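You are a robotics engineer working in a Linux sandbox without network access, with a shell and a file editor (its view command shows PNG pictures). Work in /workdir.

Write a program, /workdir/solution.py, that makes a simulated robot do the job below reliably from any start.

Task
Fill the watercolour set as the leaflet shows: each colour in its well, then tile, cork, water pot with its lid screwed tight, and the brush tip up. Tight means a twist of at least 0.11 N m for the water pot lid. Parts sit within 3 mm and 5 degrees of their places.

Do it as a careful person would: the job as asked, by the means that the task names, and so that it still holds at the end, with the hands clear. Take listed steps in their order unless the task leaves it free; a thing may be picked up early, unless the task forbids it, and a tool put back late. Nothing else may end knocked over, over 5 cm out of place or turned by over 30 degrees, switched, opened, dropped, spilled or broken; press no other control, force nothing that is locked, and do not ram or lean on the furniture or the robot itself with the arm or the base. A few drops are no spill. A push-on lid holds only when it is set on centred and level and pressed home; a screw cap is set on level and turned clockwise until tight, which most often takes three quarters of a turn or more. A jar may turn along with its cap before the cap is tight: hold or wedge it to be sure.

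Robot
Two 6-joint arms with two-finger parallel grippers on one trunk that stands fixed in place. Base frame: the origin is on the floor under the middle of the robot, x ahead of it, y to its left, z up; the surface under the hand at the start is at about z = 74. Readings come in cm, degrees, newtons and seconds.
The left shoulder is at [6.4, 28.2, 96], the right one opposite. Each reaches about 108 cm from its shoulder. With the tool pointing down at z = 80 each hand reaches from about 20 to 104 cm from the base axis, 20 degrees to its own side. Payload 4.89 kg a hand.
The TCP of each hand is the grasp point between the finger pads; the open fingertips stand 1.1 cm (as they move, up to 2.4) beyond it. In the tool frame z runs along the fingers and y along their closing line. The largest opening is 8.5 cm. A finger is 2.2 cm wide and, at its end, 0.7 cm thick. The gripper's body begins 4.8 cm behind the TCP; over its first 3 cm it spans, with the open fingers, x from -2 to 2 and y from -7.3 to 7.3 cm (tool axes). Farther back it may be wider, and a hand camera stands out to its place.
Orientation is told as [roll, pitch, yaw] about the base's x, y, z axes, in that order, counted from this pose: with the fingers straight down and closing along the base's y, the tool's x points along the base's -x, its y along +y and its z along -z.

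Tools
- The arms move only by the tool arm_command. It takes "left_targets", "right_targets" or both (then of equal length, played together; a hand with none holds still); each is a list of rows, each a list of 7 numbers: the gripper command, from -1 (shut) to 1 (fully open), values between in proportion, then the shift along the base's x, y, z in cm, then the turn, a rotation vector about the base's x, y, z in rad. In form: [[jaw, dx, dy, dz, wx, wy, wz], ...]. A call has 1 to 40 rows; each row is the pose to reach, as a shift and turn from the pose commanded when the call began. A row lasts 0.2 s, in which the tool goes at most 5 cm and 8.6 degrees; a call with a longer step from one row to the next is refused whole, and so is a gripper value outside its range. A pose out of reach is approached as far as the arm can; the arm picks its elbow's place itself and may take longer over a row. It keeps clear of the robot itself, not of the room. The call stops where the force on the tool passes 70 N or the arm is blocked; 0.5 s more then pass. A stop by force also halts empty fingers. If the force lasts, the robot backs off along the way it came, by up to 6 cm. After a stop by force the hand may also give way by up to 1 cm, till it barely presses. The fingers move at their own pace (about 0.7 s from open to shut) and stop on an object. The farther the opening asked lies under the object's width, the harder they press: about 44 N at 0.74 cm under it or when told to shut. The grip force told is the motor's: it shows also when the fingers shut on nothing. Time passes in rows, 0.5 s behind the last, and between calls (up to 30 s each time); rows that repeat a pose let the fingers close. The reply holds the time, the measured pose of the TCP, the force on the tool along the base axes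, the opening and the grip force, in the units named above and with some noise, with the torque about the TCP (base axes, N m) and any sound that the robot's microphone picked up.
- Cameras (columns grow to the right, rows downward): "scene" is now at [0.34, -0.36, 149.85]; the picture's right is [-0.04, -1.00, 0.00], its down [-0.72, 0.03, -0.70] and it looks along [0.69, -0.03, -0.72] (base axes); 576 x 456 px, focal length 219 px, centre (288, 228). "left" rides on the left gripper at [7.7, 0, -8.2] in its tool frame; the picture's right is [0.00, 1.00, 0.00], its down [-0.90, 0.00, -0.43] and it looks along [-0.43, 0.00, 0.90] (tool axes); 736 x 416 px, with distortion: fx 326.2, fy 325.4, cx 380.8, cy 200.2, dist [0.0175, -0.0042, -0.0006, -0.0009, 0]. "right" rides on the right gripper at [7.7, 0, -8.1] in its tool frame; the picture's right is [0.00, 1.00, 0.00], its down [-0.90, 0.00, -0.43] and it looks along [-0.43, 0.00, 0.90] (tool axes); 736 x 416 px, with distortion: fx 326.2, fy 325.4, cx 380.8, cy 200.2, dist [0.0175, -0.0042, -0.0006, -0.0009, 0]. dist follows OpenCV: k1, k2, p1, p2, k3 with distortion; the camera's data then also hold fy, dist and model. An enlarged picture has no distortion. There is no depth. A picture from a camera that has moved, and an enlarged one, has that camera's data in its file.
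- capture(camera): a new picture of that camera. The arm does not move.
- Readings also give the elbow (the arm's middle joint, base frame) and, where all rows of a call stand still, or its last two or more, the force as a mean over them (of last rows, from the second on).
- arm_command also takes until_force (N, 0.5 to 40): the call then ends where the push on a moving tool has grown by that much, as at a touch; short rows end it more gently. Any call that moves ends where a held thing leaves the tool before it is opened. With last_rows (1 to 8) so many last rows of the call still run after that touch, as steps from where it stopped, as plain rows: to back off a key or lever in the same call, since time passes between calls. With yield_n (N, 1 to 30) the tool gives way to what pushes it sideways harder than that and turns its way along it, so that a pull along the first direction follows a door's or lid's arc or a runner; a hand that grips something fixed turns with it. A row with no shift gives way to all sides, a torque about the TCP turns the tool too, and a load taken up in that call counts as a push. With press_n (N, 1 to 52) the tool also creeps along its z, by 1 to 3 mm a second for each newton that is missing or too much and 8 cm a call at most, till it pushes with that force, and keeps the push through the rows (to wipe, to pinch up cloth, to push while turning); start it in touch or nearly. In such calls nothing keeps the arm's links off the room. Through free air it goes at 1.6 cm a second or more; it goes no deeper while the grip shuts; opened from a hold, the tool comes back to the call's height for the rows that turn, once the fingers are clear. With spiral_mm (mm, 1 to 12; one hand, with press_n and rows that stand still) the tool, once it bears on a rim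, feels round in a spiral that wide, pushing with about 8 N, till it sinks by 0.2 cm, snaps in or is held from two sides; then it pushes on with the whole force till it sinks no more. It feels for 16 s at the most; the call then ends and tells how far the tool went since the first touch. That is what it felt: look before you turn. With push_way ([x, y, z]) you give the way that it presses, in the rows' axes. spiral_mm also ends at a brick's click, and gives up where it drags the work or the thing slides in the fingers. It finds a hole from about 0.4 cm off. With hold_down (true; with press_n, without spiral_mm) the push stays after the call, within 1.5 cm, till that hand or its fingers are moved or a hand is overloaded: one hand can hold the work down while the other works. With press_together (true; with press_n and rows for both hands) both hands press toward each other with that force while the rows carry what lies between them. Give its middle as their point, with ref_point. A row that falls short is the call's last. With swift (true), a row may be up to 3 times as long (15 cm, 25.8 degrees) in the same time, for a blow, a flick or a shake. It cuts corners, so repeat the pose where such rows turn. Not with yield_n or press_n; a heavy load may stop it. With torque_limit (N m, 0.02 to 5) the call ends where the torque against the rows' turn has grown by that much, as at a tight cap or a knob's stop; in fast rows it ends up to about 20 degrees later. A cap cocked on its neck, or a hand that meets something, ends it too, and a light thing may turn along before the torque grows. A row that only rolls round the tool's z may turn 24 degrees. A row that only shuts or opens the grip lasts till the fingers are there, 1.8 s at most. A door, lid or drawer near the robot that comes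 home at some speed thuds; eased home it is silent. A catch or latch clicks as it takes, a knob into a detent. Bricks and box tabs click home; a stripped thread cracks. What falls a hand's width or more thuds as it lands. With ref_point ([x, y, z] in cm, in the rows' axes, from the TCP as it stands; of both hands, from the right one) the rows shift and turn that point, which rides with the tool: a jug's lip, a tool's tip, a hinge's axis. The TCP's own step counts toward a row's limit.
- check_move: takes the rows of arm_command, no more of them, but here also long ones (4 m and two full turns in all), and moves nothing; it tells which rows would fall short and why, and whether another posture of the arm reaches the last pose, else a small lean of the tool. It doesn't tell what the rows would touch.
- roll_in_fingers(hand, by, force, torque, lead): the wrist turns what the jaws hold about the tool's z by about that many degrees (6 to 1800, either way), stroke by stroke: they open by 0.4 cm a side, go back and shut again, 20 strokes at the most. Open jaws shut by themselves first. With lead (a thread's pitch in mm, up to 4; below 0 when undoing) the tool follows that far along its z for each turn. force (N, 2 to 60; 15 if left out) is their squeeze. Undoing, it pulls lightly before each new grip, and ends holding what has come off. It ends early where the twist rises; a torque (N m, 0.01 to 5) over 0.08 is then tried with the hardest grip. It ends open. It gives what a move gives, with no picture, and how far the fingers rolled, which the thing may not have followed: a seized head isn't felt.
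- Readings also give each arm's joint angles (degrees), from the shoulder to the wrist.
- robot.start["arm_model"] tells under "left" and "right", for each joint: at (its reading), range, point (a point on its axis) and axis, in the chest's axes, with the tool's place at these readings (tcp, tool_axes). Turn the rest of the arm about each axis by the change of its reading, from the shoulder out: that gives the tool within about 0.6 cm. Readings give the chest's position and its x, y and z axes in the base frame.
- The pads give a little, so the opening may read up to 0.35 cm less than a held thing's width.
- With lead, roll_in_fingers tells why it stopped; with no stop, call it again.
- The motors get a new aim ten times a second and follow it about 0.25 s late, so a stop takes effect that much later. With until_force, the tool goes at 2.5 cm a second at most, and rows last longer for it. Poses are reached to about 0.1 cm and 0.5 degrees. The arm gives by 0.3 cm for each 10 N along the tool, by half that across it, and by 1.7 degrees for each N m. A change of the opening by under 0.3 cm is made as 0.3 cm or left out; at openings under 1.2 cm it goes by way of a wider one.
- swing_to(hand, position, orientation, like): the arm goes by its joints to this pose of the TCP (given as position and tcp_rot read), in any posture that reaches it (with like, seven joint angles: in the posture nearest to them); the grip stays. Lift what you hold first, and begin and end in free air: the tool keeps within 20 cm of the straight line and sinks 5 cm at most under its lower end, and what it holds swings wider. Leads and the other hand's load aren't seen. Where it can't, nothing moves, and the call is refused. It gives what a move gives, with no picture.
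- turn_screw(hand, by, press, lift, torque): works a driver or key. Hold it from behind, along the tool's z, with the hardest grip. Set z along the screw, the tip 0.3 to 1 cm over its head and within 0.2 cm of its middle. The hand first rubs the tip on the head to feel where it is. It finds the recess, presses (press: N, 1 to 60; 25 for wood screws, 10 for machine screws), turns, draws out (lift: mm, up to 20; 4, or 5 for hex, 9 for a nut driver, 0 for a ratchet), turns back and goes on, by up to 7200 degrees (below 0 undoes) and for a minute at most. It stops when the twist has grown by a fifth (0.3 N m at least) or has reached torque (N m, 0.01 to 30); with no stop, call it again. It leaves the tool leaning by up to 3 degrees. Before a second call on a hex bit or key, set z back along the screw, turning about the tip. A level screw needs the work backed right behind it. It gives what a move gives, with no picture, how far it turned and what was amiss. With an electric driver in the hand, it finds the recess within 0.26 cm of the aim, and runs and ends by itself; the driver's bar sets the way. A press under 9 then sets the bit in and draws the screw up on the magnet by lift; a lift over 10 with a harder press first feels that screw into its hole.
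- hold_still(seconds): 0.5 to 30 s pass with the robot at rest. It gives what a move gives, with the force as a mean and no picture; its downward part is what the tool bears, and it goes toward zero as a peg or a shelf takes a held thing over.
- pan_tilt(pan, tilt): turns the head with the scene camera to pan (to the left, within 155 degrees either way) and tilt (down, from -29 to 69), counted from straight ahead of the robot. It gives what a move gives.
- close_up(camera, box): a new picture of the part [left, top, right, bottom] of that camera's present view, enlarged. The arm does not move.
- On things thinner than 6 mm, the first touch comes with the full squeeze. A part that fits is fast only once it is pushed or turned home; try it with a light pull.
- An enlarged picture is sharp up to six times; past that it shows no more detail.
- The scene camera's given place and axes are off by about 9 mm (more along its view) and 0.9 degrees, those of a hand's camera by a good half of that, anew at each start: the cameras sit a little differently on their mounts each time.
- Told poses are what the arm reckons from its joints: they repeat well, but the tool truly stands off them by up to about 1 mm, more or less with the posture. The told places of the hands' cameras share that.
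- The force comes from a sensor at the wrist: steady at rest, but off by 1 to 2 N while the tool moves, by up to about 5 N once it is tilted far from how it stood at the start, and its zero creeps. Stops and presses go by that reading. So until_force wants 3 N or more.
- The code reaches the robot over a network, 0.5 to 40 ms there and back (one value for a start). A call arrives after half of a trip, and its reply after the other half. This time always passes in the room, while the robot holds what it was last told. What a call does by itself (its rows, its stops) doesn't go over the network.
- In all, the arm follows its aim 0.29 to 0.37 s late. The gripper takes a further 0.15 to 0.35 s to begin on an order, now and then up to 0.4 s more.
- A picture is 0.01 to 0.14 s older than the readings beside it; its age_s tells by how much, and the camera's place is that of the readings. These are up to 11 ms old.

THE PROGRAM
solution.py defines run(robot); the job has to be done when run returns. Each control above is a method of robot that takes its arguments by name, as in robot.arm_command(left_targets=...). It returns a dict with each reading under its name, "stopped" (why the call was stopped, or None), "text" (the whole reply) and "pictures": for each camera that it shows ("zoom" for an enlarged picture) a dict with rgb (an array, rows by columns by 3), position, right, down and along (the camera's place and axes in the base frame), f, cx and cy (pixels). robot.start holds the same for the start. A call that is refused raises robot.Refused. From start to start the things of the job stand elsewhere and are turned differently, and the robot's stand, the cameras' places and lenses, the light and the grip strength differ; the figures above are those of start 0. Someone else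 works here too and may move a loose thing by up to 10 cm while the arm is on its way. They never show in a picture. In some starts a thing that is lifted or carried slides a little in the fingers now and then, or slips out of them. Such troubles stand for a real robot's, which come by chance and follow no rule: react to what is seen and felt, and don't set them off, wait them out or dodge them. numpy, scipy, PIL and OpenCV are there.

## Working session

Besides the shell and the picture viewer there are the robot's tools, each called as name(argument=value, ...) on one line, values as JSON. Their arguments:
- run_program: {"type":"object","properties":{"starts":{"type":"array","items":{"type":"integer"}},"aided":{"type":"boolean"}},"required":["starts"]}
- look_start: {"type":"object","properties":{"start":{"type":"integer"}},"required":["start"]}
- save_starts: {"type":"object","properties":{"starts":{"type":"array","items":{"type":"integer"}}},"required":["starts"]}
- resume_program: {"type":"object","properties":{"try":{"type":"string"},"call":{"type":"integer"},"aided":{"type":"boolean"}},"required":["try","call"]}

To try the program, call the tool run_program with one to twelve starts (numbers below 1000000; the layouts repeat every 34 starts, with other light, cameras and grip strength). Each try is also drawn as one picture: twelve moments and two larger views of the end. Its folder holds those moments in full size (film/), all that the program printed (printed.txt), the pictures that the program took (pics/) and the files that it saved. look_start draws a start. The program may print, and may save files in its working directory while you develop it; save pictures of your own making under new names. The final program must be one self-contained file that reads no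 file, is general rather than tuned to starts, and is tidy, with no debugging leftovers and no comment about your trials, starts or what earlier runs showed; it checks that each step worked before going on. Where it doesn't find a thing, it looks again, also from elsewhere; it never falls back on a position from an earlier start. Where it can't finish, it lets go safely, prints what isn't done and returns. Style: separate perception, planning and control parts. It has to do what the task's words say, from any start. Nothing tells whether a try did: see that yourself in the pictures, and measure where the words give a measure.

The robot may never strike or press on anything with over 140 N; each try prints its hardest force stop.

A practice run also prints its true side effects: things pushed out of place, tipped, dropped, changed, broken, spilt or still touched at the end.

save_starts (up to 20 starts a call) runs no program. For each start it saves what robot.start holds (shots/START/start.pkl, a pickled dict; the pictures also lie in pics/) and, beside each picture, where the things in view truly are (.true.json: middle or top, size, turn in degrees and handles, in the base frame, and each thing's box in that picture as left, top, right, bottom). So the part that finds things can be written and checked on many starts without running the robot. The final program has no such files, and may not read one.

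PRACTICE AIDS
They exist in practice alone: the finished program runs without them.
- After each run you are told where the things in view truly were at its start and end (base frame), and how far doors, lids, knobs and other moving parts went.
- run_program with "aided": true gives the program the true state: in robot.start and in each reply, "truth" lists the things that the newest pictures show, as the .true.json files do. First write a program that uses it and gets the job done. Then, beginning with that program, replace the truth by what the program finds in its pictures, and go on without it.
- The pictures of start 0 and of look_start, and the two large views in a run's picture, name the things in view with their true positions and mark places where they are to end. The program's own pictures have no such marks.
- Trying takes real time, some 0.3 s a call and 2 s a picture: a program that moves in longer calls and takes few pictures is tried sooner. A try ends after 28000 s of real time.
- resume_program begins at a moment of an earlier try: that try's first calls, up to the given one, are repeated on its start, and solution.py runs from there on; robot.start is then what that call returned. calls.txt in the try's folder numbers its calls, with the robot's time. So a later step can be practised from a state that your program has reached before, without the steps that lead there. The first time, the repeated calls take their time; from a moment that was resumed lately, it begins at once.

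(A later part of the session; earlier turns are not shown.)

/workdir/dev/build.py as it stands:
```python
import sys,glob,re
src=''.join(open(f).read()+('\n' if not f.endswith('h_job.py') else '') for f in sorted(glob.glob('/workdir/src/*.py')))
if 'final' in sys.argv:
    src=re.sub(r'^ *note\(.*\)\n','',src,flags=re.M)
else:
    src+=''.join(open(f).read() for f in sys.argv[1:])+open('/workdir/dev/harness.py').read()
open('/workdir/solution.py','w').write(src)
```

```bash
cd /workdir; for d in runs/037_*; do echo $d; sed -n '/FAULT/,$p' $d/notes.txt | cut -c1-190 | grep -v "  text" | tail -36; done
```

```text
runs/037_start2005
75: PRINT FAULT C 0.59
79: lid height 0.94 0.96 0.41
79: PRINT lid: the lid isn't screwed home; looking again
89: seen []
89: dropped [[pan(82.59,-15.78,76.17 h-96 t27) 0.62] [pan(89.71,8.97,75.53 h-81 t106) 0.75] [pan(83.10,-30.60,76.34 h-109 t22) 0.55] [pan(71.51,-48.59,76.14 h64 t93) 0.59] [pan(85.16,-14.41,
93: inspect lid(63.99,-23.47,80.50 h0 t0) [0.95 0.96] lid(64.14,-23.46,80.47 h-1 t1)
93: colours [[8 beige] [8 black]]
93: transfer lid right 0.39 6.08 4.28 <64.1,-23.5,82.3 h179 z[0.02, 0.0, -1.0]> None [0.00 0.00 0.00]
95: last look [0.80 0.97 0.98] 0.97 [-0.1 0.2 -0.0mm -0.0 -0.1 -0.0d]
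97: gripped 4.28 4.28 29.60 [-0.3 -0.5 0.4mm -0.2 -0.2 0.2d]
98: stroke <64.2,-23.4,82.2 h64 z[-0.01, -0.02, -1.0]> [0.20 -1.20 5.10] 0.02 0.62
99: stroke <64.2,-23.4,82.2 h48 z[-0.01, -0.02, -1.0]> [1.60 -0.90 2.70] -0.01 0.61
104: stroke <64.1,-23.5,82.3 h-25 z[0.0, 0.0, -1.0]> [0.00 -0.10 0.60] 0.00 0.67
105: stroke <64.1,-23.5,82.2 h-140 z[-0.0, -0.01, -1.0]> [-1.20 -0.20 3.90] 0.01 0.58
106: stroke <64.1,-23.5,82.1 h105 z[-0.01, -0.0, -1.0]> [-0.90 -0.40 2.60] 0.02 0.48
107: stroke <64.2,-23.5,82.1 h47 z[-0.0, 0.01, -1.0]> [0.20 -0.10 3.50] 0.08 0.43
112: stroke <64.2,-23.6,82.3 h-25 z[-0.0, -0.0, -1.0]> [-0.20 -0.40 0.80] 0.00 0.63
114: twist 0.05 [-2.10 -0.50 11.20] <64.2,-23.6,82.2 h-29 z[-0.0, -0.0, -1.0]> 0.61
115: twist 0.09 [-2.10 -0.50 9.20] <64.2,-23.5,82.2 h-30 z[-0.0, -0.0, -1.0]> 0.59
116: twist 0.10 [-2.60 -1.00 9.60] <64.2,-23.5,82.2 h-31 z[-0.0, -0.0, -1.0]> 0.59
117: twist 0.13 [-2.40 -0.40 7.00] <64.2,-23.5,82.2 h-32 z[-0.0, -0.0, -1.0]> 0.59
118: twist 0.13 [-2.60 -0.30 9.60] <64.2,-23.5,82.2 h-33 z[-0.0, -0.0, -1.0]> 0.59
119: twist 0.14 [-2.70 -0.60 9.50] <64.2,-23.5,82.2 h-34 z[-0.0, -0.0, -1.0]> 0.59
120: twist 0.15 [-2.20 -0.70 9.70] <64.2,-23.5,82.2 h-35 z[-0.0, -0.0, -1.0]> 0.59
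121: twist 0.15 [-1.80 -0.80 7.60] <64.2,-23.5,82.2 h-36 z[-0.0, -0.0, -1.0]> 0.59
122: twist 0.15 [-1.30 -0.90 7.60] <64.2,-23.5,82.2 h-37 z[-0.0, -0.0, -1.0]> 0.59
123: twist 0.17 [-1.90 -1.00 9.80] <64.2,-23.6,82.2 h-38 z[-0.0, -0.0, -1.0]> 0.59
124: twist 0.17 [-1.70 -0.60 7.70] <64.2,-23.6,82.2 h-39 z[0.0, -0.0, -1.0]> 0.59
125: twist 0.20 [-1.20 -0.50 7.60] <64.2,-23.6,82.2 h-40 z[0.0, -0.0, -1.0]> 0.59
125: held twist [0.17 0.17 0.20]
130: lid height 0.94 0.96 0.05
140: seen []
140: dropped [[tile(95.14,-62.97,74.98 h93 t3) 0.80] [pan(87.46,-15.51,76.24 h-99 t17) 0.63] [pan(85.01,8.44,75.91 h-88 t17) 0.60] [pan(89.76,8.95,75.49 h-82 t105) 0.74] [pan(87.38,-23.51,76
140: PRINT The set is filled.
runs/037_start2006
82: PRINT lid: the lid isn't screwed home; looking again
89: seen []
89: dropped [[lid(74.50,-14.19,78.73 h-96 t28) 0.57] [pan(75.74,26.39,76.30 h-75 t23) 0.55]] explained 0 1
93: inspect lid(74.11,-13.63,80.57 h-0 t0) [0.83 0.87] lid(74.00,-13.73,80.55 h2 t1)
93: colours [[8 beige] [8 black]]
93: transfer lid right 1.01 6.08 4.28 <74.0,-13.7,82.4 h-178 z[0.02, -0.01, -1.0]> None [0.00 0.00 0.00]
95: last look [0.75 0.87 0.96] 1.00 [0.5 -0.2 -0.3mm 0.1 0.1 0.0d]
97: gripped 4.28 4.28 32.10 [-0.2 0.1 0.5mm -0.1 -0.1 0.0d]
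98: stroke <74.0,-13.7,82.3 h68 z[-0.02, -0.02, -1.0]> [-0.80 -0.90 2.20] 0.03 0.59
99: stroke <74.1,-13.7,82.3 h54 z[-0.02, -0.01, -1.0]> [-2.40 0.10 4.90] 0.03 0.58
104: stroke <74.0,-13.7,82.3 h-18 z[0.0, -0.0, -1.0]> [0.20 0.10 0.00] 0.00 0.62
105: stroke <74.0,-13.7,82.2 h-133 z[-0.0, -0.0, -1.0]> [-0.30 0.00 2.50] 0.02 0.51
106: stroke <74.0,-13.7,82.1 h112 z[0.0, 0.0, -1.0]> [-0.40 0.00 5.10] 0.01 0.41
107: stroke <74.0,-13.7,82.1 h54 z[0.0, -0.0, -1.0]> [0.30 0.00 3.00] 0.06 0.37
112: stroke <74.0,-13.7,82.4 h-18 z[0.0, -0.0, -1.0]> [0.00 0.10 2.70] 0.00 0.72
114: twist 0.06 [-2.00 -1.00 14.00] <74.0,-13.7,82.4 h-22 z[0.0, -0.0, -1.0]> 0.70
115: twist 0.09 [-2.40 -0.60 12.30] <74.0,-13.7,82.4 h-23 z[0.0, -0.01, -1.0]> 0.70
116: twist 0.11 [-2.70 -1.10 12.50] <74.0,-13.7,82.4 h-24 z[0.0, -0.01, -1.0]> 0.69
117: twist 0.12 [-2.10 -1.10 10.60] <74.0,-13.7,82.4 h-25 z[0.0, -0.01, -1.0]> 0.69
118: twist 0.15 [-2.60 -0.60 10.40] <74.0,-13.7,82.4 h-26 z[0.0, -0.01, -1.0]> 0.69
119: twist 0.15 [-2.40 -0.80 10.50] <74.0,-13.7,82.4 h-27 z[0.0, -0.01, -1.0]> 0.69
120: twist 0.15 [-3.10 -1.00 12.20] <74.0,-13.7,82.4 h-28 z[0.0, -0.01, -1.0]> 0.69
121: twist 0.16 [-2.70 -0.90 10.20] <74.0,-13.7,82.4 h-29 z[0.0, -0.01, -1.0]> 0.69
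122: twist 0.16 [-2.50 -1.20 10.30] <74.0,-13.7,82.4 h-30 z[0.0, -0.01, -1.0]> 0.69
123: twist 0.15 [-2.30 -1.10 10.50] <74.0,-13.7,82.4 h-31 z[0.0, -0.01, -1.0]> 0.69
124: twist 0.15 [-2.80 -1.10 10.60] <74.0,-13.7,82.4 h-32 z[0.0, -0.01, -1.0]> 0.69
125: twist 0.16 [-3.10 -0.90 12.60] <74.0,-13.7,82.4 h-33 z[0.0, -0.01, -1.0]> 0.68
126: twist 0.17 [-2.50 -0.90 12.40] <74.0,-13.7,82.4 h-34 z[0.0, -0.0, -1.0]> 0.68
127: twist 0.16 [-2.70 -0.80 12.10] <74.0,-13.7,82.4 h-34 z[0.0, -0.01, -1.0]> 0.68
128: twist 0.17 [-2.50 -1.00 12.10] <74.0,-13.7,82.4 h-36 z[0.0, -0.01, -1.0]> 0.68
129: twist 0.21 [-2.60 -1.20 12.40] <74.0,-13.7,82.4 h-37 z[0.0, -0.01, -1.0]> 0.68
129: held twist [0.16 0.17 0.21]
134: lid height 0.93 0.98 0.02
141: seen []
141: dropped [[pan(75.91,26.48,76.16 h-81 t22) 0.56] [pan(101.97,-51.91,75.32 h178 t170) 0.63]] explained 1 2
141: PRINT The set is filled.
runs/037_start2007
111: PRINT FAULT C 0.54
115: lid height 0.91 0.92 0.41
115: PRINT lid: the lid isn't screwed home; looking again
122: gone brush(95.16,-12.90,76.01 h1 t91)
122: gone pan(59.25,-23.61,74.73 h54 t1)
122: seen [[brush brush(95.84,-12.95,75.72 h2 t92) 0.80 0.00]]
122: dropped [] explained 0 1
126: inspect lid(74.08,-18.68,80.54 h0 t0) [0.86 0.89] lid(74.11,-18.60,80.52 h-0 t1)
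126: colours [[8 beige] [8 black]]
126: transfer lid right 0.76 6.08 4.28 <74.1,-18.6,82.4 h180 z[-0.01, 0.02, -1.0]> None [0.00 0.00 0.00]
128: last look [0.86 0.87 0.87] 0.92 [-0.1 0.0 -0.1mm -0.3 -0.2 -0.0d]
130: gripped 4.28 4.28 18.80 [-0.0 -0.1 0.4mm 0.0 0.1 0.1d]
131: stroke <74.1,-18.7,82.3 h65 z[0.01, -0.0, -1.0]> [-2.50 1.00 3.80] 0.03 0.59
132: stroke <74.0,-18.7,82.2 h50 z[0.01, -0.01, -1.0]> [-1.50 0.70 2.60] 0.02 0.57
137: stroke <74.0,-18.6,82.4 h-22 z[0.0, 0.0, -1.0]> [-0.10 0.80 0.10] 0.00 0.68
138: stroke <74.0,-18.6,82.3 h-137 z[0.01, -0.0, -1.0]> [2.40 0.50 3.90] 0.01 0.58
139: stroke <74.0,-18.7,82.2 h108 z[-0.0, -0.0, -1.0]> [-0.20 0.30 5.60] 0.01 0.50
140: stroke <74.0,-18.7,82.1 h50 z[-0.0, 0.0, -1.0]> [0.90 0.10 2.60] 0.04 0.45
145: stroke <74.0,-18.7,82.3 h-22 z[0.0, -0.0, -1.0]> [0.10 -0.20 -0.10] 0.00 0.61
147: twist 0.09 [-3.40 -0.40 12.10] <74.0,-18.6,82.2 h-29 z[-0.0, -0.01, -1.0]> 0.57
148: twist 0.11 [-2.90 0.00 8.10] <74.0,-18.6,82.2 h-30 z[-0.0, -0.01, -1.0]> 0.57
149: twist 0.11 [-2.50 -0.10 7.90] <74.0,-18.6,82.2 h-31 z[-0.0, -0.01, -1.0]> 0.57
150: twist 0.11 [-2.70 0.00 8.20] <74.0,-18.6,82.2 h-32 z[-0.0, -0.01, -1.0]> 0.57
151: twist 0.13 [-2.70 -0.50 8.20] <74.0,-18.6,82.2 h-33 z[-0.0, -0.01, -1.0]> 0.57
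152: twist 0.14 [-2.50 -0.40 8.20] <74.0,-18.6,82.2 h-34 z[-0.0, -0.01, -1.0]> 0.57
153: twist 0.14 [-2.80 -0.60 8.50] <74.1,-18.6,82.2 h-35 z[0.0, -0.01, -1.0]> 0.57
154: twist 0.14 [-2.50 -0.40 8.50] <74.1,-18.6,82.2 h-36 z[0.0, -0.01, -1.0]> 0.56
155: twist 0.17 [-2.50 -0.30 8.70] <74.1,-18.6,82.2 h-37 z[-0.0, -0.01, -1.0]> 0.56
156: twist 0.18 [-2.10 -0.50 8.60] <74.1,-18.6,82.2 h-38 z[-0.0, -0.01, -1.0]> 0.56
157: twist 0.18 [-2.10 -0.40 8.90] <74.1,-18.6,82.2 h-39 z[-0.0, -0.01, -1.0]> 0.56
157: held twist [0.17 0.18 0.18]
162: lid height 0.91 0.98 0.04
169: gone pan(82.73,-44.06,75.66 h-37 t0)
169: seen [[red pan(82.62,-43.94,75.64 h-35 t2) 0.68 1.77] [grey pan(80.44,28.36,75.68 h-76 t34) 0.55 1.76]]
169: dropped [] explained 1 2
169: PRINT The set is filled.
runs/037_start2008
108: PRINT FAULT C 0.57
112: lid height 0.93 0.93 0.37
112: PRINT lid: the lid isn't screwed home; looking again
119: seen [[black pan(72.59,24.40,75.20 h-30 t16) 0.81 0.99]]
119: dropped [[pan(92.49,-19.94,76.28 h-99 t16) 0.60] [tile(90.93,6.33,78.55 h129 t34) 0.58] [pan(78.44,0.96,76.29 h-84 t24) 0.56] [cork(70.48,-14.07,79.58 h178 t99) 0.60] [cork(70.77,-3.57,
123: inspect lid(69.05,-23.49,80.61 h0 t0) [0.91 0.93] lid(69.03,-23.55,80.53 h8 t2)
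123: colours [[8 beige] [8 black]]
123: transfer lid right 0.86 6.08 4.28 <69.0,-23.5,82.4 h-172 z[0.03, -0.01, -1.0]> None [0.00 0.00 0.00]
125: last look [0.75 0.93 1.00] 1.00 [-0.3 -0.0 -0.2mm -0.1 0.0 0.0d]
127: gripped 4.25 4.28 35.80 [-0.0 -0.5 -0.2mm 0.2 0.0 -0.1d]
128: stroke <69.0,-23.5,82.2 h73 z[-0.02, -0.02, -1.0]> [-0.20 -1.40 2.70] 0.02 0.45
129: stroke <69.0,-23.5,82.2 h47 z[-0.02, -0.01, -1.0]> [-0.70 -2.90 2.90] 0.01 0.43
134: stroke <69.0,-23.6,82.5 h-25 z[-0.0, 0.0, -1.0]> [-0.10 -0.40 0.50] 0.00 0.69
135: stroke <69.0,-23.6,82.3 h-140 z[0.0, 0.0, -1.0]> [-2.80 -0.90 5.80] 0.02 0.56
136: stroke <69.0,-23.6,82.3 h105 z[0.0, -0.0, -1.0]> [-0.30 0.30 3.60] 0.01 0.49
138: twist 0.09 [-3.90 -1.20 13.70] <69.1,-23.6,82.2 h51 z[-0.0, 0.0, -1.0]> 0.42
139: twist 0.09 [-2.20 -1.40 9.50] <69.1,-23.6,82.2 h50 z[0.0, 0.0, -1.0]> 0.42
140: twist 0.12 [-2.40 -1.10 11.60] <69.1,-23.6,82.2 h49 z[0.0, 0.01, -1.0]> 0.42
141: twist 0.14 [-2.20 -0.70 11.90] <69.1,-23.6,82.2 h48 z[0.0, 0.0, -1.0]> 0.42
142: twist 0.11 [-2.10 -0.40 9.50] <69.1,-23.6,82.2 h47 z[0.0, 0.0, -1.0]> 0.42
143: twist 0.14 [-2.20 -1.30 9.10] <69.1,-23.6,82.2 h46 z[0.0, 0.0, -1.0]> 0.42
144: twist 0.16 [-1.60 1.00 10.50] <69.1,-23.6,82.2 h45 z[0.0, 0.0, -1.0]> 0.42
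145: twist 0.16 [-1.90 -1.40 9.60] <69.1,-23.6,82.2 h44 z[0.0, 0.0, -1.0]> 0.42
146: twist 0.17 [-0.80 1.00 9.20] <69.1,-23.6,82.2 h43 z[0.0, 0.0, -1.0]> 0.42
147: twist 0.17 [-1.90 -1.00 11.00] <69.1,-23.6,82.2 h42 z[0.0, 0.0, -1.0]> 0.42
148: twist 0.18 [-2.30 -1.50 11.40] <69.1,-23.6,82.2 h41 z[0.0, 0.0, -1.0]> 0.41
149: twist 0.19 [-2.00 -0.70 11.70] <69.1,-23.6,82.2 h40 z[0.0, 0.0, -1.0]> 0.41
149: held twist [0.17 0.18 0.19]
153: lid height 0.92 0.96 0.01
160: seen [[black pan(72.58,24.44,75.23 h-30 t17) 0.91 0.97]]
160: dropped [[pan(93.74,-14.96,75.30 h-90 t15) 0.65] [tile(91.11,6.37,78.44 h130 t34) 0.60] [pan(90.96,-11.33,76.64 h40 t33) 0.58] [cork(70.46,-14.30,79.61 h171 t82) 0.68] [cork(89.36,-50.2
160: PRINT The set is filled.
```

```bash
cd /workdir; sed -i 's/^FAULT = .*/FAULT = "B"/' dev/x8.py; python3 dev/build.py dev/x8.py
```

```text
(no output)
```

run_program(starts=[2010,2011,2012,2013])

```text
start 2010: the program ran to its end; ended at 215 s after 98 calls; force stops 0; side effects: none; picture: runs/038_start2010/film.png
truly, at the start (base frame, cm): pan holder middle [79.6, -12.0, 76.0], turned -90.0 degrees; yellow paint pan middle [74.4, -43.7, 75.7], turned -136.0 degrees; orange paint pan middle [99.4, 14.7, 75.4], turned 133.0 degrees; pink paint pan middle [72.6, 8.0, 75.7], turned -94.0 degrees; purple paint pan middle [71.0, -49.3, 75.7], turned 94.0 degrees; blue paint pan middle [68.8, 26.8, 75.7], turned 156.0 degrees; teal paint pan middle [80.6, 8.0, 75.7], turned -94.0 degrees; green paint pan middle [57.2, -25.9, 74.8], turned -15.0 degrees; brown paint pan middle [84.5, 14.1, 75.7], turned 108.0 degrees; beige paint pan middle [80.5, -50.4, 75.7], turned -128.0 degrees; grey paint pan middle [93.0, -27.6, 75.7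], turned -135.0 degrees; black paint pan middle [58.8, 13.6, 74.8], turned 166.0 degrees; mixing tile middle [93.3, 26.4, 75.7], turned -102.0 degrees; cork dabbing block middle [94.4, -1.2, 76.0], turned -55.0 degrees; square water pot middle [88.1, -37.3, 76.9], turned 26.0 degrees; pocket brush middle [94.9, -12.7, 76.4], turned 0.0 degrees
truly, at the end (base frame, cm): pan holder middle [79.7, -12.0, 76.0], turned -90.0 degrees; yellow paint pan middle [74.4, -43.7, 75.7], turned -136.0 degrees; orange paint pan middle [99.5, 14.7, 75.4], turned 134.0 degrees; red paint pan middle [90.8, -50.6, 75.7], turned -90.0 degrees; pink paint pan middle [72.6, 8.0, 75.7], turned -94.0 degrees; purple paint pan middle [71.0, -49.3, 75.7], turned 94.0 degrees; blue paint pan middle [68.8, 26.8, 75.7], turned 156.0 degrees; teal paint pan middle [80.6, 8.0, 75.7], turned -94.0 degrees; green paint pan middle [57.2, -25.9, 74.8], turned -15.0 degrees; brown paint pan middle [84.5, 14.1, 75.7], turned 108.0 degrees; beige paint pan middle [80.5, -50.4, 75.7], turned -128.0 degrees; grey paint pan middle [93.0, -27.6, 75.7], turned -135.0 degrees; black paint pan middle [58.8, 13.6, 74.8], turned 166.0 degrees; mixing tile middle [93.3, 26.4, 75.7], turned -102.0 degrees; cork dabbing block middle [94.4, -1.2, 76.0], turned -55.0 degrees; square water pot middle [74.1, -18.6, 78.4], turned -1.0 degrees
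The set is filled.
real 209 cpu 17

start 2011: the program ran to its end; ended at 695 s after 421 calls; force stops 0; side effects: none; picture: runs/038_start2011/film.png
truly, at the start (base frame, cm): pan holder middle [79.6, -12.0, 76.0], turned -90.0 degrees; yellow paint pan middle [58.0, -38.1, 74.8], turned 83.0 degrees; orange paint pan middle [82.2, 25.2, 75.7], turned -131.0 degrees; red paint pan middle [91.7, -53.4, 75.3], turned 30.0 degrees; pink paint pan middle [61.6, -8.1, 74.8], turned -3.0 degrees; purple paint pan middle [58.1, -29.0, 74.8], turned -174.0 degrees; blue paint pan middle [66.3, 17.3, 74.8], turned -180.0 degrees; teal paint pan middle [80.6, 8.0, 75.7], turned -94.0 degrees; green paint pan middle [71.6, -43.1, 75.7], turned 39.0 degrees; brown paint pan middle [89.2, 20.9, 75.7], turned -9.0 degrees; beige paint pan middle [78.6, -51.7, 75.7], turned -173.0 degrees; grey paint pan middle [84.8, -30.6, 75.7], turned 53.0 degrees; black paint pan middle [74.1, 26.2, 75.7], turned -19.0 degrees; mixing tile middle [92.0, 11.7, 75.7], turned -129.0 degrees; cork dabbing block middle [96.6, 2.5, 76.0], turned -13.0 degrees; square water pot middle [100.5, -48.7, 76.6], turned 169.0 degrees
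truly, at the end (base frame, cm): pan holder middle [79.7, -12.1, 76.0], turned -90.0 degrees; yellow paint pan middle [58.0, -38.1, 74.8], turned 83.0 degrees; orange paint pan middle [82.2, 25.2, 75.7], turned -131.0 degrees; red paint pan middle [91.7, -53.5, 75.3], turned 30.0 degrees; pink paint pan middle [61.6, -8.1, 74.8], turned -3.0 degrees; purple paint pan middle [58.1, -29.0, 74.8], turned -174.0 degrees; blue paint pan middle [66.3, 17.3, 74.8], turned -180.0 degrees; teal paint pan middle [80.6, 8.0, 75.7], turned -94.0 degrees; green paint pan middle [71.6, -43.1, 75.7], turned 39.0 degrees; brown paint pan middle [89.2, 20.9, 75.7], turned -9.0 degrees; beige paint pan middle [78.6, -51.7, 75.7], turned -173.0 degrees; grey paint pan middle [84.8, -30.6, 75.7], turned 53.0 degrees; black paint pan middle [74.1, 26.2, 75.7], turned -18.0 degrees; mixing tile middle [92.0, 11.7, 75.7], turned -129.0 degrees; cork dabbing block middle [96.6, 2.5, 76.0], turned -13.0 degrees; square water pot middle [61.0, -19.3, 76.0], turned 46.0 degrees
lid: the pot isn't where it was; looking again
lid: the hand didn't arrive (None)
lid: the part isn't in sight; looking again
lid: the part isn't where it was seen; looking again
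lid: the part isn't where it was seen; looking again
lid: the part isn't where it was seen; looking again
lid: the part isn't where it was seen; looking again
lid: the part isn't where it was seen; looking again
        ~~~~~~~~~~~^^^^^^^^^^^^^^^^^^^^^^^^^^^^^^^^^^^^^^^^^^
  File "solution.py", line 1792, in follow
    stopped = self.call("arm_command", **{side + "_targets": rows}, **options)
  File "solution.py", line 1772, in call
    self.readings = getattr(self.robot, control)(**arguments)
                    ~~~~~~~~~~~~~~~~~~~~~~~~~~~~^^^^^^^^^^^^^
  File "solution.py", line 2572, in call
    if len(_LOG['calls']) > globals().get('MAX_CALLS', 750): raise RuntimeError('dev abort')
                                                             ^^^^^^^^^^^^^^^^^^^^^^^^^^^^^^^
RuntimeError: dev abort

real 544 cpu 134

start 2012: the program ran to its end; ended at 227 s after 106 calls; force stops 0; side effects: none; picture: runs/038_start2012/film.png
truly, at the start (base frame, cm): pan holder middle [69.6, -17.0, 76.0], turned -90.0 degrees; yellow paint pan middle [51.6, -49.8, 74.8], turned -76.0 degrees; orange paint pan middle [74.1, 9.1, 75.7], turned -97.0 degrees; red paint pan middle [78.0, -47.3, 75.7], turned 30.0 degrees; pink paint pan middle [52.0, -12.6, 74.8], turned -130.0 degrees; purple paint pan middle [56.1, -43.5, 75.3], turned -93.0 degrees; blue paint pan middle [50.0, 9.6, 74.8], turned -68.0 degrees; teal paint pan middle [75.0, 4.1, 75.7], turned 106.0 degrees; green paint pan middle [62.6, -39.9, 75.7], turned -40.0 degrees; brown paint pan middle [78.0, 21.9, 75.7], turned -77.0 degrees; beige paint pan middle [72.8, -46.7, 75.7], turned 179.0 degrees; grey paint pan middle [82.9, -6.2, 75.7], turned 124.0 degrees; black paint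 pan middle [68.1, 12.0, 75.7], turned 125.0 degrees; mixing tile middle [84.7, 13.4, 75.7], turned -15.0 degrees; cork dabbing block middle [84.2, 1.4, 76.0], turned 6.0 degrees; square water pot middle [81.1, -54.4, 76.9], turned -105.0 degrees
truly, at the end (base frame, cm): pan holder middle [69.6, -16.9, 76.0], turned -90.0 degrees; yellow paint pan middle [51.6, -49.8, 74.8], turned -76.0 degrees; orange paint pan middle [74.1, 9.1, 75.7], turned -97.0 degrees; red paint pan middle [78.0, -47.3, 75.7], turned 30.0 degrees; pink paint pan middle [52.0, -12.6, 74.8], turned -130.0 degrees; purple paint pan middle [56.1, -43.5, 75.3], turned -92.0 degrees; blue paint pan middle [50.0, 9.6, 74.8], turned -68.0 degrees; teal paint pan middle [75.0, 4.1, 75.7], turned 106.0 degrees; green paint pan middle [62.6, -39.9, 75.7], turned -40.0 degrees; brown paint pan middle [78.0, 21.9, 75.7], turned -77.0 degrees; beige paint pan middle [72.8, -46.7, 75.7], turned 179.0 degrees; grey paint pan middle [82.9, -6.2, 75.7], turned 124.0 degrees; black paint pan middle [68.1, 12.0, 75.7], turned 125.0 degrees; mixing tile middle [84.7, 13.4, 75.7], turned -15.0 degrees; cork dabbing block middle [84.2, 1.4, 76.0], turned 6.0 degrees; square water pot middle [64.0, -23.5, 78.4], turned -91.0 degrees
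The set is filled.
real 210 cpu 23

start 2013: the program ran to its end; ended at 251 s after 120 calls; force stops 0; side effects: none; picture: runs/038_start2013/film.png
truly, at the start (base frame, cm): pan holder middle [74.6, -12.0, 76.0], turned -90.0 degrees; yellow paint pan middle [51.1, -26.7, 74.8], turned -130.0 degrees; orange paint pan middle [89.8, 14.2, 75.7], turned -160.0 degrees; red paint pan middle [83.4, -37.8, 75.7], turned -25.0 degrees; pink paint pan middle [61.8, 12.0, 75.4], turned 155.0 degrees; purple paint pan middle [61.1, -44.5, 75.3], turned 25.0 degrees; blue paint pan middle [65.9, 25.9, 75.7], turned -59.0 degrees; teal paint pan middle [77.0, 9.9, 75.7], turned 159.0 degrees; green paint pan middle [69.6, -44.0, 75.7], turned 93.0 degrees; brown paint pan middle [94.6, 20.4, 75.4], turned -52.0 degrees; beige paint pan middle [61.0, -53.1, 74.8], turned 9.0 degrees; grey paint pan middle [91.4, -31.5, 75.7], turned -20.0 degrees; black paint pan middle [61.4, 19.4, 75.2], turned -176.0 degrees; mixing tile middle [87.1, 26.0, 75.7], turned -101.0 degrees; cork dabbing block middle [88.9, 3.4, 76.0], turned 111.0 degrees; square water pot middle [94.4, -41.7, 76.8], turned 149.0 degrees
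truly, at the end (base frame, cm): pan holder middle [74.8, -12.1, 76.0], turned -90.0 degrees; yellow paint pan middle [51.1, -26.7, 74.8], turned -130.0 degrees; orange paint pan middle [89.8, 14.2, 75.7], turned -160.0 degrees; red paint pan middle [83.4, -37.8, 75.7], turned -25.0 degrees; pink paint pan middle [61.7, 12.0, 75.4], turned 156.0 degrees; purple paint pan middle [61.1, -44.5, 75.3], turned 24.0 degrees; blue paint pan middle [65.9, 25.9, 75.7], turned -59.0 degrees; teal paint pan middle [77.0, 9.9, 75.7], turned 159.0 degrees; green paint pan middle [69.6, -44.0, 75.7], turned 93.0 degrees; brown paint pan middle [94.7, 20.4, 75.4], turned -52.0 degrees; beige paint pan middle [61.0, -53.1, 74.8], turned 9.0 degrees; grey paint pan middle [91.4, -31.5, 75.7], turned -20.0 degrees; black paint pan middle [61.4, 19.4, 75.2], turned -177.0 degrees; mixing tile middle [87.1, 26.0, 75.7], turned -101.0 degrees; cork dabbing block middle [88.9, 3.4, 76.0], turned 111.0 degrees; square water pot middle [69.2, -18.7, 78.4], turned 179.0 degrees
The set is filled.
real 245 cpu 22
```

```bash
cd /workdir; d=runs/038_start2011; grep -n "" $d/notes.txt | sed -n '1,200p' | cut -c1-230 | sed -n '/transfer pot/,$p' | head -110
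```

```text
8:40: transfer pot right 6.00 6.40 4.60 <99.6,-48.5,77.9 h170 z[0.33, -0.1, -0.94]> [0.00 0.00 1.00] [0.00 0.00 0.00]
9:42: last look [0.85 0.82 0.82] 0.81 [-0.2 0.3 -0.1mm 0.1 0.1 -0.1d]
10:44: gripped 4.59 4.60 29.00 [0.3 -0.6 0.3mm 0.0 0.2 0.0d]
11:45: stop <85.0,-40.1,74.9 h90 z[0.0, 0.0, 1.0]>
12:47: in hand [0.90] [0.0 -0.6 -0.1mm -0.0 0.0 0.2d] [0.00 0.06]
13:48:   text arm_command stopped in row 13 (right hand): the force on the tool changed by as much as was asked; the commanded pose now lies on the row's line, as far along as the tool got
14:54: inspect pot(85.05,-40.13,76.46 h90 t0) [0.93 0.91] pot(85.16,-40.16,76.37 h-90 t0)
15:54: colours [[8 beige] [8 black]]
16:54: transfer pot right 0.55 6.40 4.60 <85.2,-40.2,78.2 h180 z[-0.0, -0.0, -1.0]> None [0.00 0.00 0.00]
17:56: last look [0.93 0.82 0.91] 0.91 [-0.2 -0.1 0.6mm -0.1 0.0 0.1d]
18:58: gripped 4.59 4.60 23.00 [-0.0 0.1 -0.0mm 0.0 -0.1 -0.1d]
19:61: in hand [0.85] [0.5 0.0 -0.1mm -0.2 0.2 0.1d] [-0.06 0.03]
20:61: holder [0.90] [0.7 0.0 0.4mm -0.0 0.0 0.1d]
21:62:   text arm_command stopped in row 20 (right hand): the force on the tool changed by as much as was asked; the commanded pose now lies on the row's line, as far along as the tool got
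22:62: down [-0.40 0.00 1.00] [-0.1 -0.1 0.4mm 0.1 0.0 -0.1d]
23:65: holder [0.93] [-0.0 -0.0 0.1mm -0.0 0.0 -0.0d]
24:65: seated pot 0.90 0.89 [0.3 -0.3 0.4mm 0.0 0.1 0.0d] [-0.3 -0.3 0.8mm 0.0 0.6 -0.0d]
25:69: inspect lid(97.64,-39.48,75.68 h-17 t0) [0.89 0.96] lid(97.96,-39.50,75.53 h-20 t1)
26:69: colours [[8 beige] [8 black]]
27:69: transfer lid right 4.14 6.08 4.28 <97.6,-39.4,77.7 h176 z[0.17, -0.03, -0.98]> [0.00 0.00 1.00] [0.00 0.00 0.00]
28:71: last look [0.89 0.75 0.96] 0.99 [0.2 0.4 0.4mm 0.5 -0.5 -0.0d]
29:73: gripped 4.29 4.28 28.30 [-0.2 -0.3 -0.3mm 0.1 0.2 -0.0d]
30:74: stop <93.0,-36.1,74.9 h-90 z[0.0, 0.0, 1.0]>
31:76: in hand [0.89] [0.6 -0.0 -0.0mm -0.1 -0.3 0.0d] [-0.06 0.02]
32:77:   text arm_command stopped in row 12 (right hand): the force on the tool changed by as much as was asked; the commanded pose now lies on the row's line, as far along as the tool got
33:83: inspect lid(93.03,-36.13,75.60 h-90 t0) [0.88 0.93] lid(93.07,-36.15,75.51 h-169 t2)
34:83: colours [[8 beige] [8 black]]
35:83: transfer lid right 1.54 6.08 4.28 <93.1,-36.1,77.3 h176 z[-0.03, -0.01, -1.0]> None [0.00 0.00 0.00]
36:85: last look [0.77 0.96 0.99] 0.99 [-0.2 0.1 0.3mm 0.3 -0.3 -0.0d]
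37:87: gripped 4.22 4.28 28.00 [0.3 0.2 -0.0mm -0.0 0.1 -0.2d]
38:90: in hand [0.73] [-0.4 -0.1 -0.3mm -0.2 -0.2 -0.0d] [-0.06 0.01]
39:90: holder [0.88] [0.4 0.4 -0.3mm -0.0 0.1 -0.0d]
40:90: pot [0.74] [0.1 0.0 0.0mm -0.0 -0.0 -0.2d]
41:91: PRINT FAULT B
42:92:   text arm_command stopped in row 13 (right hand): the force on the tool changed by as much as was asked; the commanded pose now lies on the row's line, as far along as the tool got
43:92: down [0.10 0.20 0.10] [-0.1 -0.4 11.4mm 0.2 0.1 -0.0d]
44:93: spiral {} [-2.90 0.50 8.20] [-0.0 0.1 6.8mm -0.0 -0.0 -0.0d]
45:94:   text arm_command the right tool went since the first touch: [-0.38, -0.24, 0.05] | stopped in row 15 (right hand): it sank and bears again, or is held from two sides; the commanded pose is now the measured one
46:94: spiral {'spiral_mm': 3.0} [-0.20 1.00 1.20] [-3.8 -2.5 7.3mm 0.5 -0.9 0.1d]
47:97: in hand [0.57] [-0.5 -0.0 -0.1mm 0.1 -0.0 0.0d] [-0.06 0.01]
48:97: holder [0.80] [1.2 -0.9 -0.1mm -0.0 0.0 0.3d]
49:97: pot [0.16] [-0.3 -0.2 0.0mm -0.0 -0.0 0.1d]
50:97: PRINT lid: the pot isn't where it was; looking again
51:98: stop <61.1,-20.0,74.0 h-0 z[0.0, 0.0, 1.0]>
52:99: PRINT lid: the hand didn't arrive (None)
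53:100:   text arm_command stopped in row 2 (right hand): the force on the tool changed by as much as was asked; the commanded pose now lies on the row's line, as far along as the tool got
54:111: gone lid(61.21,-20.05,77.75 h-0 t0)
55:111: seen [[lid lid(63.70,-20.12,76.24 h-64 t80) 0.67 0.00]]
56:111: dropped [[pan(79.72,23.35,76.31 h-58 t24) 0.60]] explained 0 1
57:115: inspect lid(63.70,-20.12,76.24 h-64 t80) [0.21 0.26] lid(63.60,-19.93,76.19 h-60 t75)
58:117: seen []
59:117: dropped [[pan(80.34,5.02,75.94 h173 t15) 0.75] [pan(88.27,16.44,76.16 h74 t16) 0.75] [pan(100.22,29.24,75.73 h142 t32) 0.67] [cork(75.06,34.66,76.28 h-156 t28) 0.57] [pan(95.46,-1.20,76.41 h126 t33) 0.56]] explained 0 1
60:119: seen [[brush brush(95.20,-12.55,75.85 h1 t94) 0.95 0.00]]
61:119: dropped [] explained 0 1
62:121: seen []
63:121: dropped [[tile(104.94,32.98,76.26 h119 t26) 0.56]] explained 0 1
64:124: seen []
65:124: dropped [] explained 0 1
66:126: seen [[black pan(74.01,26.08,75.80 h71 t1) 1.00 1.80]]
67:126: dropped [] explained 0 1
68:128: seen []
69:128: dropped [] explained 0 1
70:130: seen []
71:130: dropped [[pan(66.18,13.18,75.29 h85 t22) 0.58] [pan(102.26,31.03,75.28 h-62 t164) 0.59]] explained 0 1
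72:133: seen []
73:133: dropped [] explained 0 1
74:135: seen [[tile tile(103.17,32.13,76.43 h-164 t14) 0.92 0.00]]
75:135: dropped [[pan(80.83,4.70,75.79 h-171 t6) 0.81]] explained 0 1
76:137: seen []
77:137: dropped [] explained 0 1
78:139: seen []
79:139: dropped [] explained 0 1
80:141: seen []
81:141: dropped [] explained 0 1
82:143: seen [[purple pan(58.07,-29.14,74.87 h96 t1) 0.88 1.51]]
83:143: dropped [] explained 0 1
84:145: seen []
85:145: dropped [] explained 0 1
86:147: seen []
87:147: dropped [[pan(72.12,22.08,76.37 h53 t22) 0.70]] explained 0 1
88:149: seen []
89:149: dropped [] explained 0 1
90:149: PRINT lid: the part isn't in sight; looking again
91:158: gone brush(95.20,-12.55,75.85 h1 t94)
92:158: gone tile(103.17,32.13,76.43 h-164 t14)
93:158: seen [[orange pan(82.38,25.08,75.57 h-43 t2) 0.93 1.41] [tile tile(91.92,11.56,75.84 h-39 t0) 0.87 0.00] [lid lid(63.94,-20.11,74.73 h-37 t2) 0.59 0.00] [brush brush(95.92,-13.11,75.65 h3 t92) 0.81 0.00]]
94:158: dropped [[pan(79.79,23.40,76.22 h-55 t23) 0.61] [pan(86.17,20.81,76.27 h-87 t23) 0.57]] explained 0 1
95:162: inspect lid(63.94,-20.11,74.73 h-37 t2) [] lid(63.94,-20.11,74.73 h-37 t2)
96:164: seen []
97:164: dropped [] explained 0 1
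98:166: seen []
99:166: dropped [] explained 0 1
100:168: seen []
101:168: dropped [] explained 0 1
102:171: seen [[brush brush(94.89,-10.16,75.80 h1 t90) 0.95 0.00]]
103:171: dropped [] explained 0 1
104:173: seen []
105:173: dropped [[cork(85.03,2.99,78.58 h-3 t3) 0.90] [tile(103.44,39.47,75.20 h-176 t1) 0.86] [pan(86.61,3.47,76.46 h25 t24) 0.63]] explained 0 1
106:175: seen [[lid lid(60.41,-21.96,75.35 h135 t18) 0.59 0.00]]
107:175: dropped [[cork(81.12,23.66,77.23 h-164 t89) 0.62] [pan(62.60,-17.42,75.47 h152 t162) 0.56]] explained 0 1
108:180: inspect lid(60.41,-21.96,75.35 h135 t18) [] lid(60.41,-21.96,75.35 h135 t18)
109:182: seen []
110:182: dropped [] explained 0 1
111:184: seen []
112:184: dropped [] explained 0 1
113:186: seen []
114:186: dropped [] explained 0 1
115:188: seen []
116:188: dropped [] explained 0 1
117:190: seen []
```

View /workdir/runs/038_start2011/film.png

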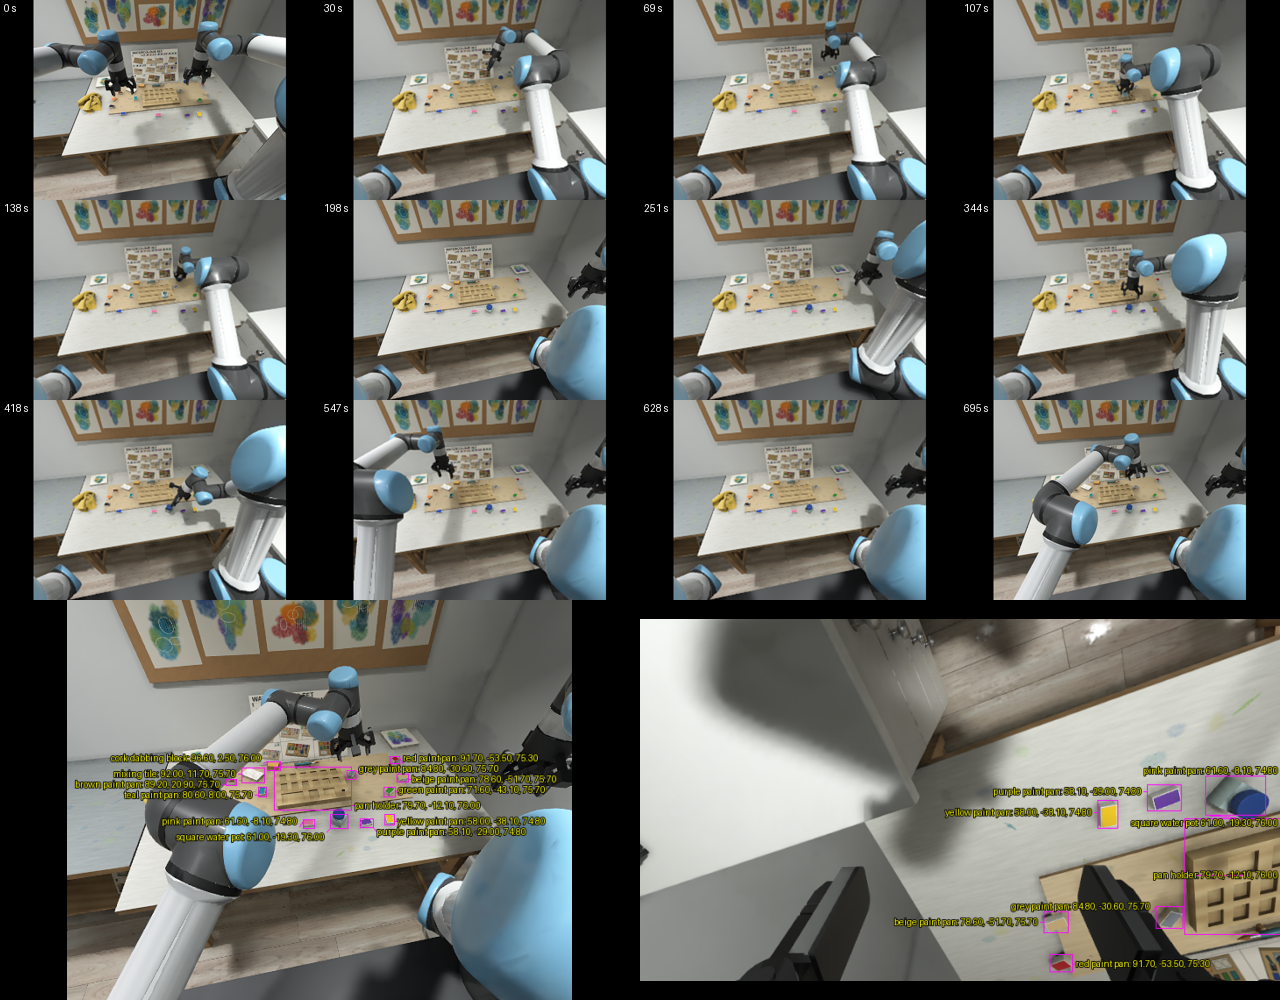

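```bash
cd /workdir; for d in runs/038_start201[023]; do echo $d; sed -n '/FAULT/,$p' $d/notes.txt | cut -c1-190 | grep -v "dropped" | head -36; done; grep -n "LID\b\|POT\b" src/c_shapes.py; for r in 031 033; do grep -h -B0 -A3 "pot \[" runs/${r}_*/notes.txt | grep "down\|spiral"; done | cut -c1-120
```

```text
runs/038_start2010
63: PRINT FAULT B
64:   text arm_command stopped in row 13 (right hand): the force on the tool changed by as much as was asked; the commanded pose now lies on the row's line, as far along as the tool got
64: down [-0.20 -0.20 0.50] [-0.1 -0.2 12.3mm -0.3 0.1 -0.0d]
65: spiral {} [-1.90 -0.50 8.10] [0.1 -0.2 6.5mm -0.2 -0.1 -0.0d]
66: stroke <74.0,-18.3,82.6 h-160 z[0.04, -0.13, -0.99]> [-0.60 -1.00 4.80] 0.03 0.88
67: stroke <74.4,-18.7,82.5 h85 z[-0.14, 0.02, -0.99]> [0.00 -0.10 3.00] 0.00 0.86
68: stroke <74.3,-18.9,82.6 h49 z[-0.1, 0.1, -0.99]> [-1.10 -0.80 3.30] 0.01 0.87
73: stroke <74.2,-18.6,82.3 h-22 z[-0.0, 0.01, -1.0]> [-0.20 -0.70 1.10] 0.00 0.64
74: stroke <74.0,-18.6,82.2 h-136 z[0.0, -0.0, -1.0]> [-3.50 -0.10 3.60] 0.03 0.55
75: stroke <74.1,-18.5,82.1 h108 z[-0.01, -0.0, -1.0]> [-1.10 -0.40 4.80] 0.02 0.43
76: stroke <74.2,-18.5,82.1 h50 z[-0.01, 0.0, -1.0]> [-0.50 -0.70 4.60] -0.01 0.40
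81: stroke <74.2,-18.6,82.3 h-22 z[0.0, -0.0, -1.0]> [-0.10 -0.30 0.40] 0.00 0.64
82: stroke <74.1,-18.6,82.2 h-136 z[-0.01, -0.0, -1.0]> [-1.00 -4.20 3.60] 0.03 0.54
83: stroke <74.1,-18.5,82.2 h108 z[-0.0, 0.01, -1.0]> [-2.80 1.10 3.50] 0.10 0.46
84:   text arm_command stopped in row 6 (right hand): the torque grew by the amount asked; the commanded pose is now the measured one
85: twist 0.16 [-3.70 -1.40 12.80] <74.1,-18.5,82.1 h91 z[0.0, 0.0, -1.0]> 0.42
86: twist 0.20 [-3.00 -1.60 11.00] <74.1,-18.5,82.1 h90 z[0.01, 0.0, -1.0]> 0.42
87: twist 0.21 [-3.50 -1.60 10.90] <74.1,-18.5,82.1 h89 z[0.01, -0.0, -1.0]> 0.42
87: held twist [0.16 0.20 0.21]
91: lid height 0.94 0.96 0.04
98: seen [[red pan(90.81,-50.61,75.64 h-180 t3) 0.85 0.59] [green pan(56.17,-26.32,75.59 h-19 t25) 0.80 1.54] [black pan(58.44,13.56,75.18 h76 t2) 0.80 0.91]]
98: PRINT The set is filled.
runs/038_start2012
66: PRINT FAULT B
67:   text arm_command stopped in row 13 (right hand): the force on the tool changed by as much as was asked; the commanded pose now lies on the row's line, as far along as the tool got
67: down [-0.30 0.10 0.40] [0.1 -0.2 10.5mm -0.0 -0.2 -0.1d]
68: spiral {} [-0.40 -0.10 7.90] [0.3 -0.3 6.0mm -0.1 -0.3 -0.0d]
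69: stroke <63.9,-23.3,82.6 h-159 z[0.05, -0.13, -0.99]> [-0.80 0.00 5.90] 0.00 0.90
70: stroke <64.3,-23.6,82.6 h85 z[-0.14, 0.01, -0.99]> [-0.30 0.20 3.60] 0.00 0.91
71: stroke <64.2,-23.8,82.6 h46 z[-0.1, 0.1, -0.99]> [0.20 0.20 4.00] -0.02 0.90
76: stroke <64.0,-23.6,82.3 h-25 z[0.0, 0.0, -1.0]> [-0.20 0.30 0.60] 0.00 0.62
77: stroke <64.0,-23.5,82.2 h-140 z[-0.0, -0.0, -1.0]> [-0.30 -0.50 3.20] 0.00 0.51
78: stroke <64.1,-23.6,82.1 h105 z[-0.0, 0.0, -1.0]> [-0.70 -0.50 3.40] 0.00 0.41
79: stroke <64.0,-23.6,82.1 h47 z[0.0, 0.0, -1.0]> [-0.30 -0.30 3.70] 0.00 0.36
84: stroke <64.1,-23.5,82.5 h-25 z[-0.0, 0.0, -1.0]> [-0.60 0.10 0.80] 0.00 0.73
85: stroke <63.9,-23.6,82.4 h-140 z[0.0, 0.0, -1.0]> [0.10 0.00 3.20] 0.01 0.64
86: stroke <64.0,-23.5,82.3 h105 z[0.0, -0.01, -1.0]> [-0.60 -2.50 4.10] 0.09 0.54
87:   text arm_command stopped in row 5 (right hand): the torque grew by the amount asked; the commanded pose is now the measured one
88: twist 0.12 [-2.40 -0.90 12.30] <64.0,-23.5,82.2 h91 z[0.0, -0.01, -1.0]> 0.52
89: twist 0.13 [-2.60 -1.30 12.60] <64.0,-23.5,82.2 h90 z[0.0, -0.01, -1.0]> 0.52
90: twist 0.17 [-1.80 -1.00 10.30] <64.0,-23.5,82.2 h89 z[-0.0, -0.01, -1.0]> 0.52
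91: twist 0.20 [-0.10 -1.30 11.90] <64.0,-23.5,82.2 h88 z[0.0, -0.01, -1.0]> 0.51
92: twist 0.21 [-2.60 -0.70 12.20] <64.0,-23.5,82.2 h87 z[0.0, -0.01, -1.0]> 0.51
92: held twist [0.17 0.20 0.21]
96: lid height 0.94 0.98 0.04
106: seen [[beige pan(72.83,-46.61,75.78 h-90 t3) 0.77 0.79]]
106: PRINT The set is filled.
runs/038_start2013
86: PRINT FAULT B
87:   text arm_command stopped in row 12 (right hand): the force on the tool changed by as much as was asked; the commanded pose now lies on the row's line, as far along as the tool got
87: down [-0.40 -0.70 -0.40] [0.3 0.2 11.6mm 0.0 0.0 0.3d]
88: spiral {} [-1.90 -0.40 8.90] [0.2 -0.0 6.8mm -0.1 0.0 0.3d]
89:   text arm_command the right tool went since the first touch: [-0.02, -0.07, -0.29]
89: spiral {'spiral_mm': 3.0} [-0.90 2.60 6.80] [0.1 -0.7 3.7mm 0.2 0.1 0.0d]
90: stroke <68.9,-18.3,82.7 h-159 z[0.07, -0.12, -0.99]> [0.40 0.30 4.90] 0.02 1.05
91: stroke <69.6,-18.7,82.6 h86 z[-0.14, -0.01, -0.99]> [3.00 0.50 2.30] 0.00 0.96
92: stroke <69.5,-19.0,82.5 h50 z[-0.12, 0.07, -0.99]> [0.90 1.30 4.50] 0.04 0.91
97: stroke <69.1,-18.7,82.3 h-21 z[0.0, 0.0, -1.0]> [0.70 -0.30 0.60] 0.00 0.64
98: stroke <69.2,-18.7,82.2 h-136 z[0.0, -0.0, -1.0]> [2.60 2.20 2.80] 0.00 0.53
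99: stroke <69.1,-18.8,82.1 h109 z[-0.0, 0.0, -1.0]> [-0.40 0.20 5.20] 0.01 0.42
100:   text arm_command stopped in row 11 (right hand): the torque grew by the amount asked; the commanded pose is now the measured one
101: twist 0.05 [-1.40 0.10 9.70] <69.1,-18.8,82.0 h79 z[0.0, 0.01, -1.0]> 0.39
102: twist 0.11 [-1.50 0.20 7.20] <69.1,-18.8,82.0 h78 z[-0.0, 0.01, -1.0]> 0.39
103: twist 0.11 [-1.80 -0.60 6.60] <69.1,-18.8,82.0 h77 z[-0.0, 0.01, -1.0]> 0.39
104: twist 0.14 [-1.40 -0.20 6.70] <69.1,-18.8,82.0 h76 z[-0.0, 0.01, -1.0]> 0.39
105: twist 0.15 [-1.70 -0.50 6.50] <69.1,-18.8,82.0 h75 z[-0.0, 0.01, -1.0]> 0.39
106: twist 0.15 [-2.40 -0.60 6.40] <69.1,-18.8,82.0 h74 z[-0.0, 0.01, -1.0]> 0.39
107: twist 0.17 [-1.70 -0.70 6.40] <69.1,-18.8,82.0 h73 z[-0.0, 0.01, -1.0]> 0.38
108: twist 0.19 [-1.90 -0.40 6.90] <69.1,-18.8,82.0 h72 z[-0.0, 0.01, -1.0]> 0.38
109: twist 0.18 [-1.10 -0.10 4.80] <69.1,-18.8,82.0 h71 z[0.0, 0.01, -1.0]> 0.38
109: held twist [0.17 0.19 0.18]
113: lid height 0.93 0.96 0.05
120: gone pan(69.65,-44.02,75.65 h3 t0)
120: seen [[purple pan(61.15,-44.49,75.33 h-68 t21) 0.89 1.20] [green pan(69.65,-44.03,75.60 h-179 t2) 0.55 0.59]]
120: PRINT The set is filled.
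216:POT = Pot((4.6, 4.6, 3.0), 0.14, height=4.1, neck_radius=1.8, mouth_radius=1.54)
217:LID = Round([(0.05, 2.14), (1.38, 2.14)], seams=[0, 1])
220:KINDS = (PAN, TILE, CORK, POT, LID, BRUSH)
221:SHAPES = {**dict.fromkeys(PAINTS, PAN), "tile": TILE, "cork": CORK, "pot": POT, "lid": LID, "brush": BRUSH}
361: down [0.90 0.10 1.20] [-0.1 -0.0 10.2mm -0.3 0.2 -0.1d]
362: spiral {} [-0.30 -0.90 6.70] [1.0 0.4 8.3mm -0.1 0.0 -0.1d]
309: down [0.40 -0.30 1.00] [0.0 -0.1 9.8mm -0.0 0.3 -0.2d]
310: spiral {} [-3.90 -0.50 7.90] [-0.4 0.7 4.7mm -0.2 0.2 -0.2d]
295: down [0.00 -0.60 0.70] [0.1 -0.6 4.4mm -0.5 0.2 -0.0d]
330: down [-0.20 0.40 0.20] [-0.0 -0.0 10.1mm -0.1 0.0 -0.3d]
331: spiral {} [-4.30 0.30 7.80] [-0.4 0.5 4.5mm -0.3 0.0 -0.3d]
304: down [0.20 -0.30 0.60] [0.2 -0.0 4.9mm 0.1 -0.1 0.4d]
307: down [0.00 0.50 0.30] [0.2 -0.2 10.6mm 0.1 -0.2 0.2d]
308: spiral {} [0.10 -0.30 7.80] [0.7 -0.1 10.2mm -0.2 -0.4 0.2d]
319: down [-0.10 1.30 1.50] [-0.1 -0.1 11.2mm 0.1 -0.1 -0.1d]
320: spiral {} [1.80 2.00 6.10] [0.5 0.2 4.9mm 0.0 -0.6 -0.1d]
366: down [0.30 0.10 -0.20] [0.2 0.1 10.4mm -0.1 0.0 -0.1d]
367: spiral {} [-4.50 0.40 7.40] [-0.6 0.9 4.8mm -0.1 0.2 -0.0d]
328: down [-0.10 0.40 1.70] [0.2 -0.2 10.5mm -0.1 0.0 0.1d]
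329: spiral {} [-1.30 -0.40 7.40] [0.5 0.3 10.2mm 0.1 -0.0 0.2d]
294: down [0.00 0.20 2.10] [0.0 0.3 11.4mm -0.1 -0.1 0.1d]
295: spiral {} [2.10 -1.00 6.70] [0.6 0.3 4.8mm -0.1 -0.3 0.1d]
346: down [0.10 -0.40 0.80] [0.1 -0.2 9.8mm -0.1 -0.2 -0.1d]
347: spiral {} [-0.90 2.10 7.20] [-0.2 0.4 3.9mm -0.1 -0.4 -0.1d]
306: down [-0.40 0.80 1.60] [-0.0 0.1 11.2mm -0.0 0.0 -0.0d]
307: spiral {} [-2.00 0.30 6.10] [0.1 0.6 8.5mm -0.2 -0.1 -0.1d]grep: runs/033_*/notes.txt: No such file or directory
```

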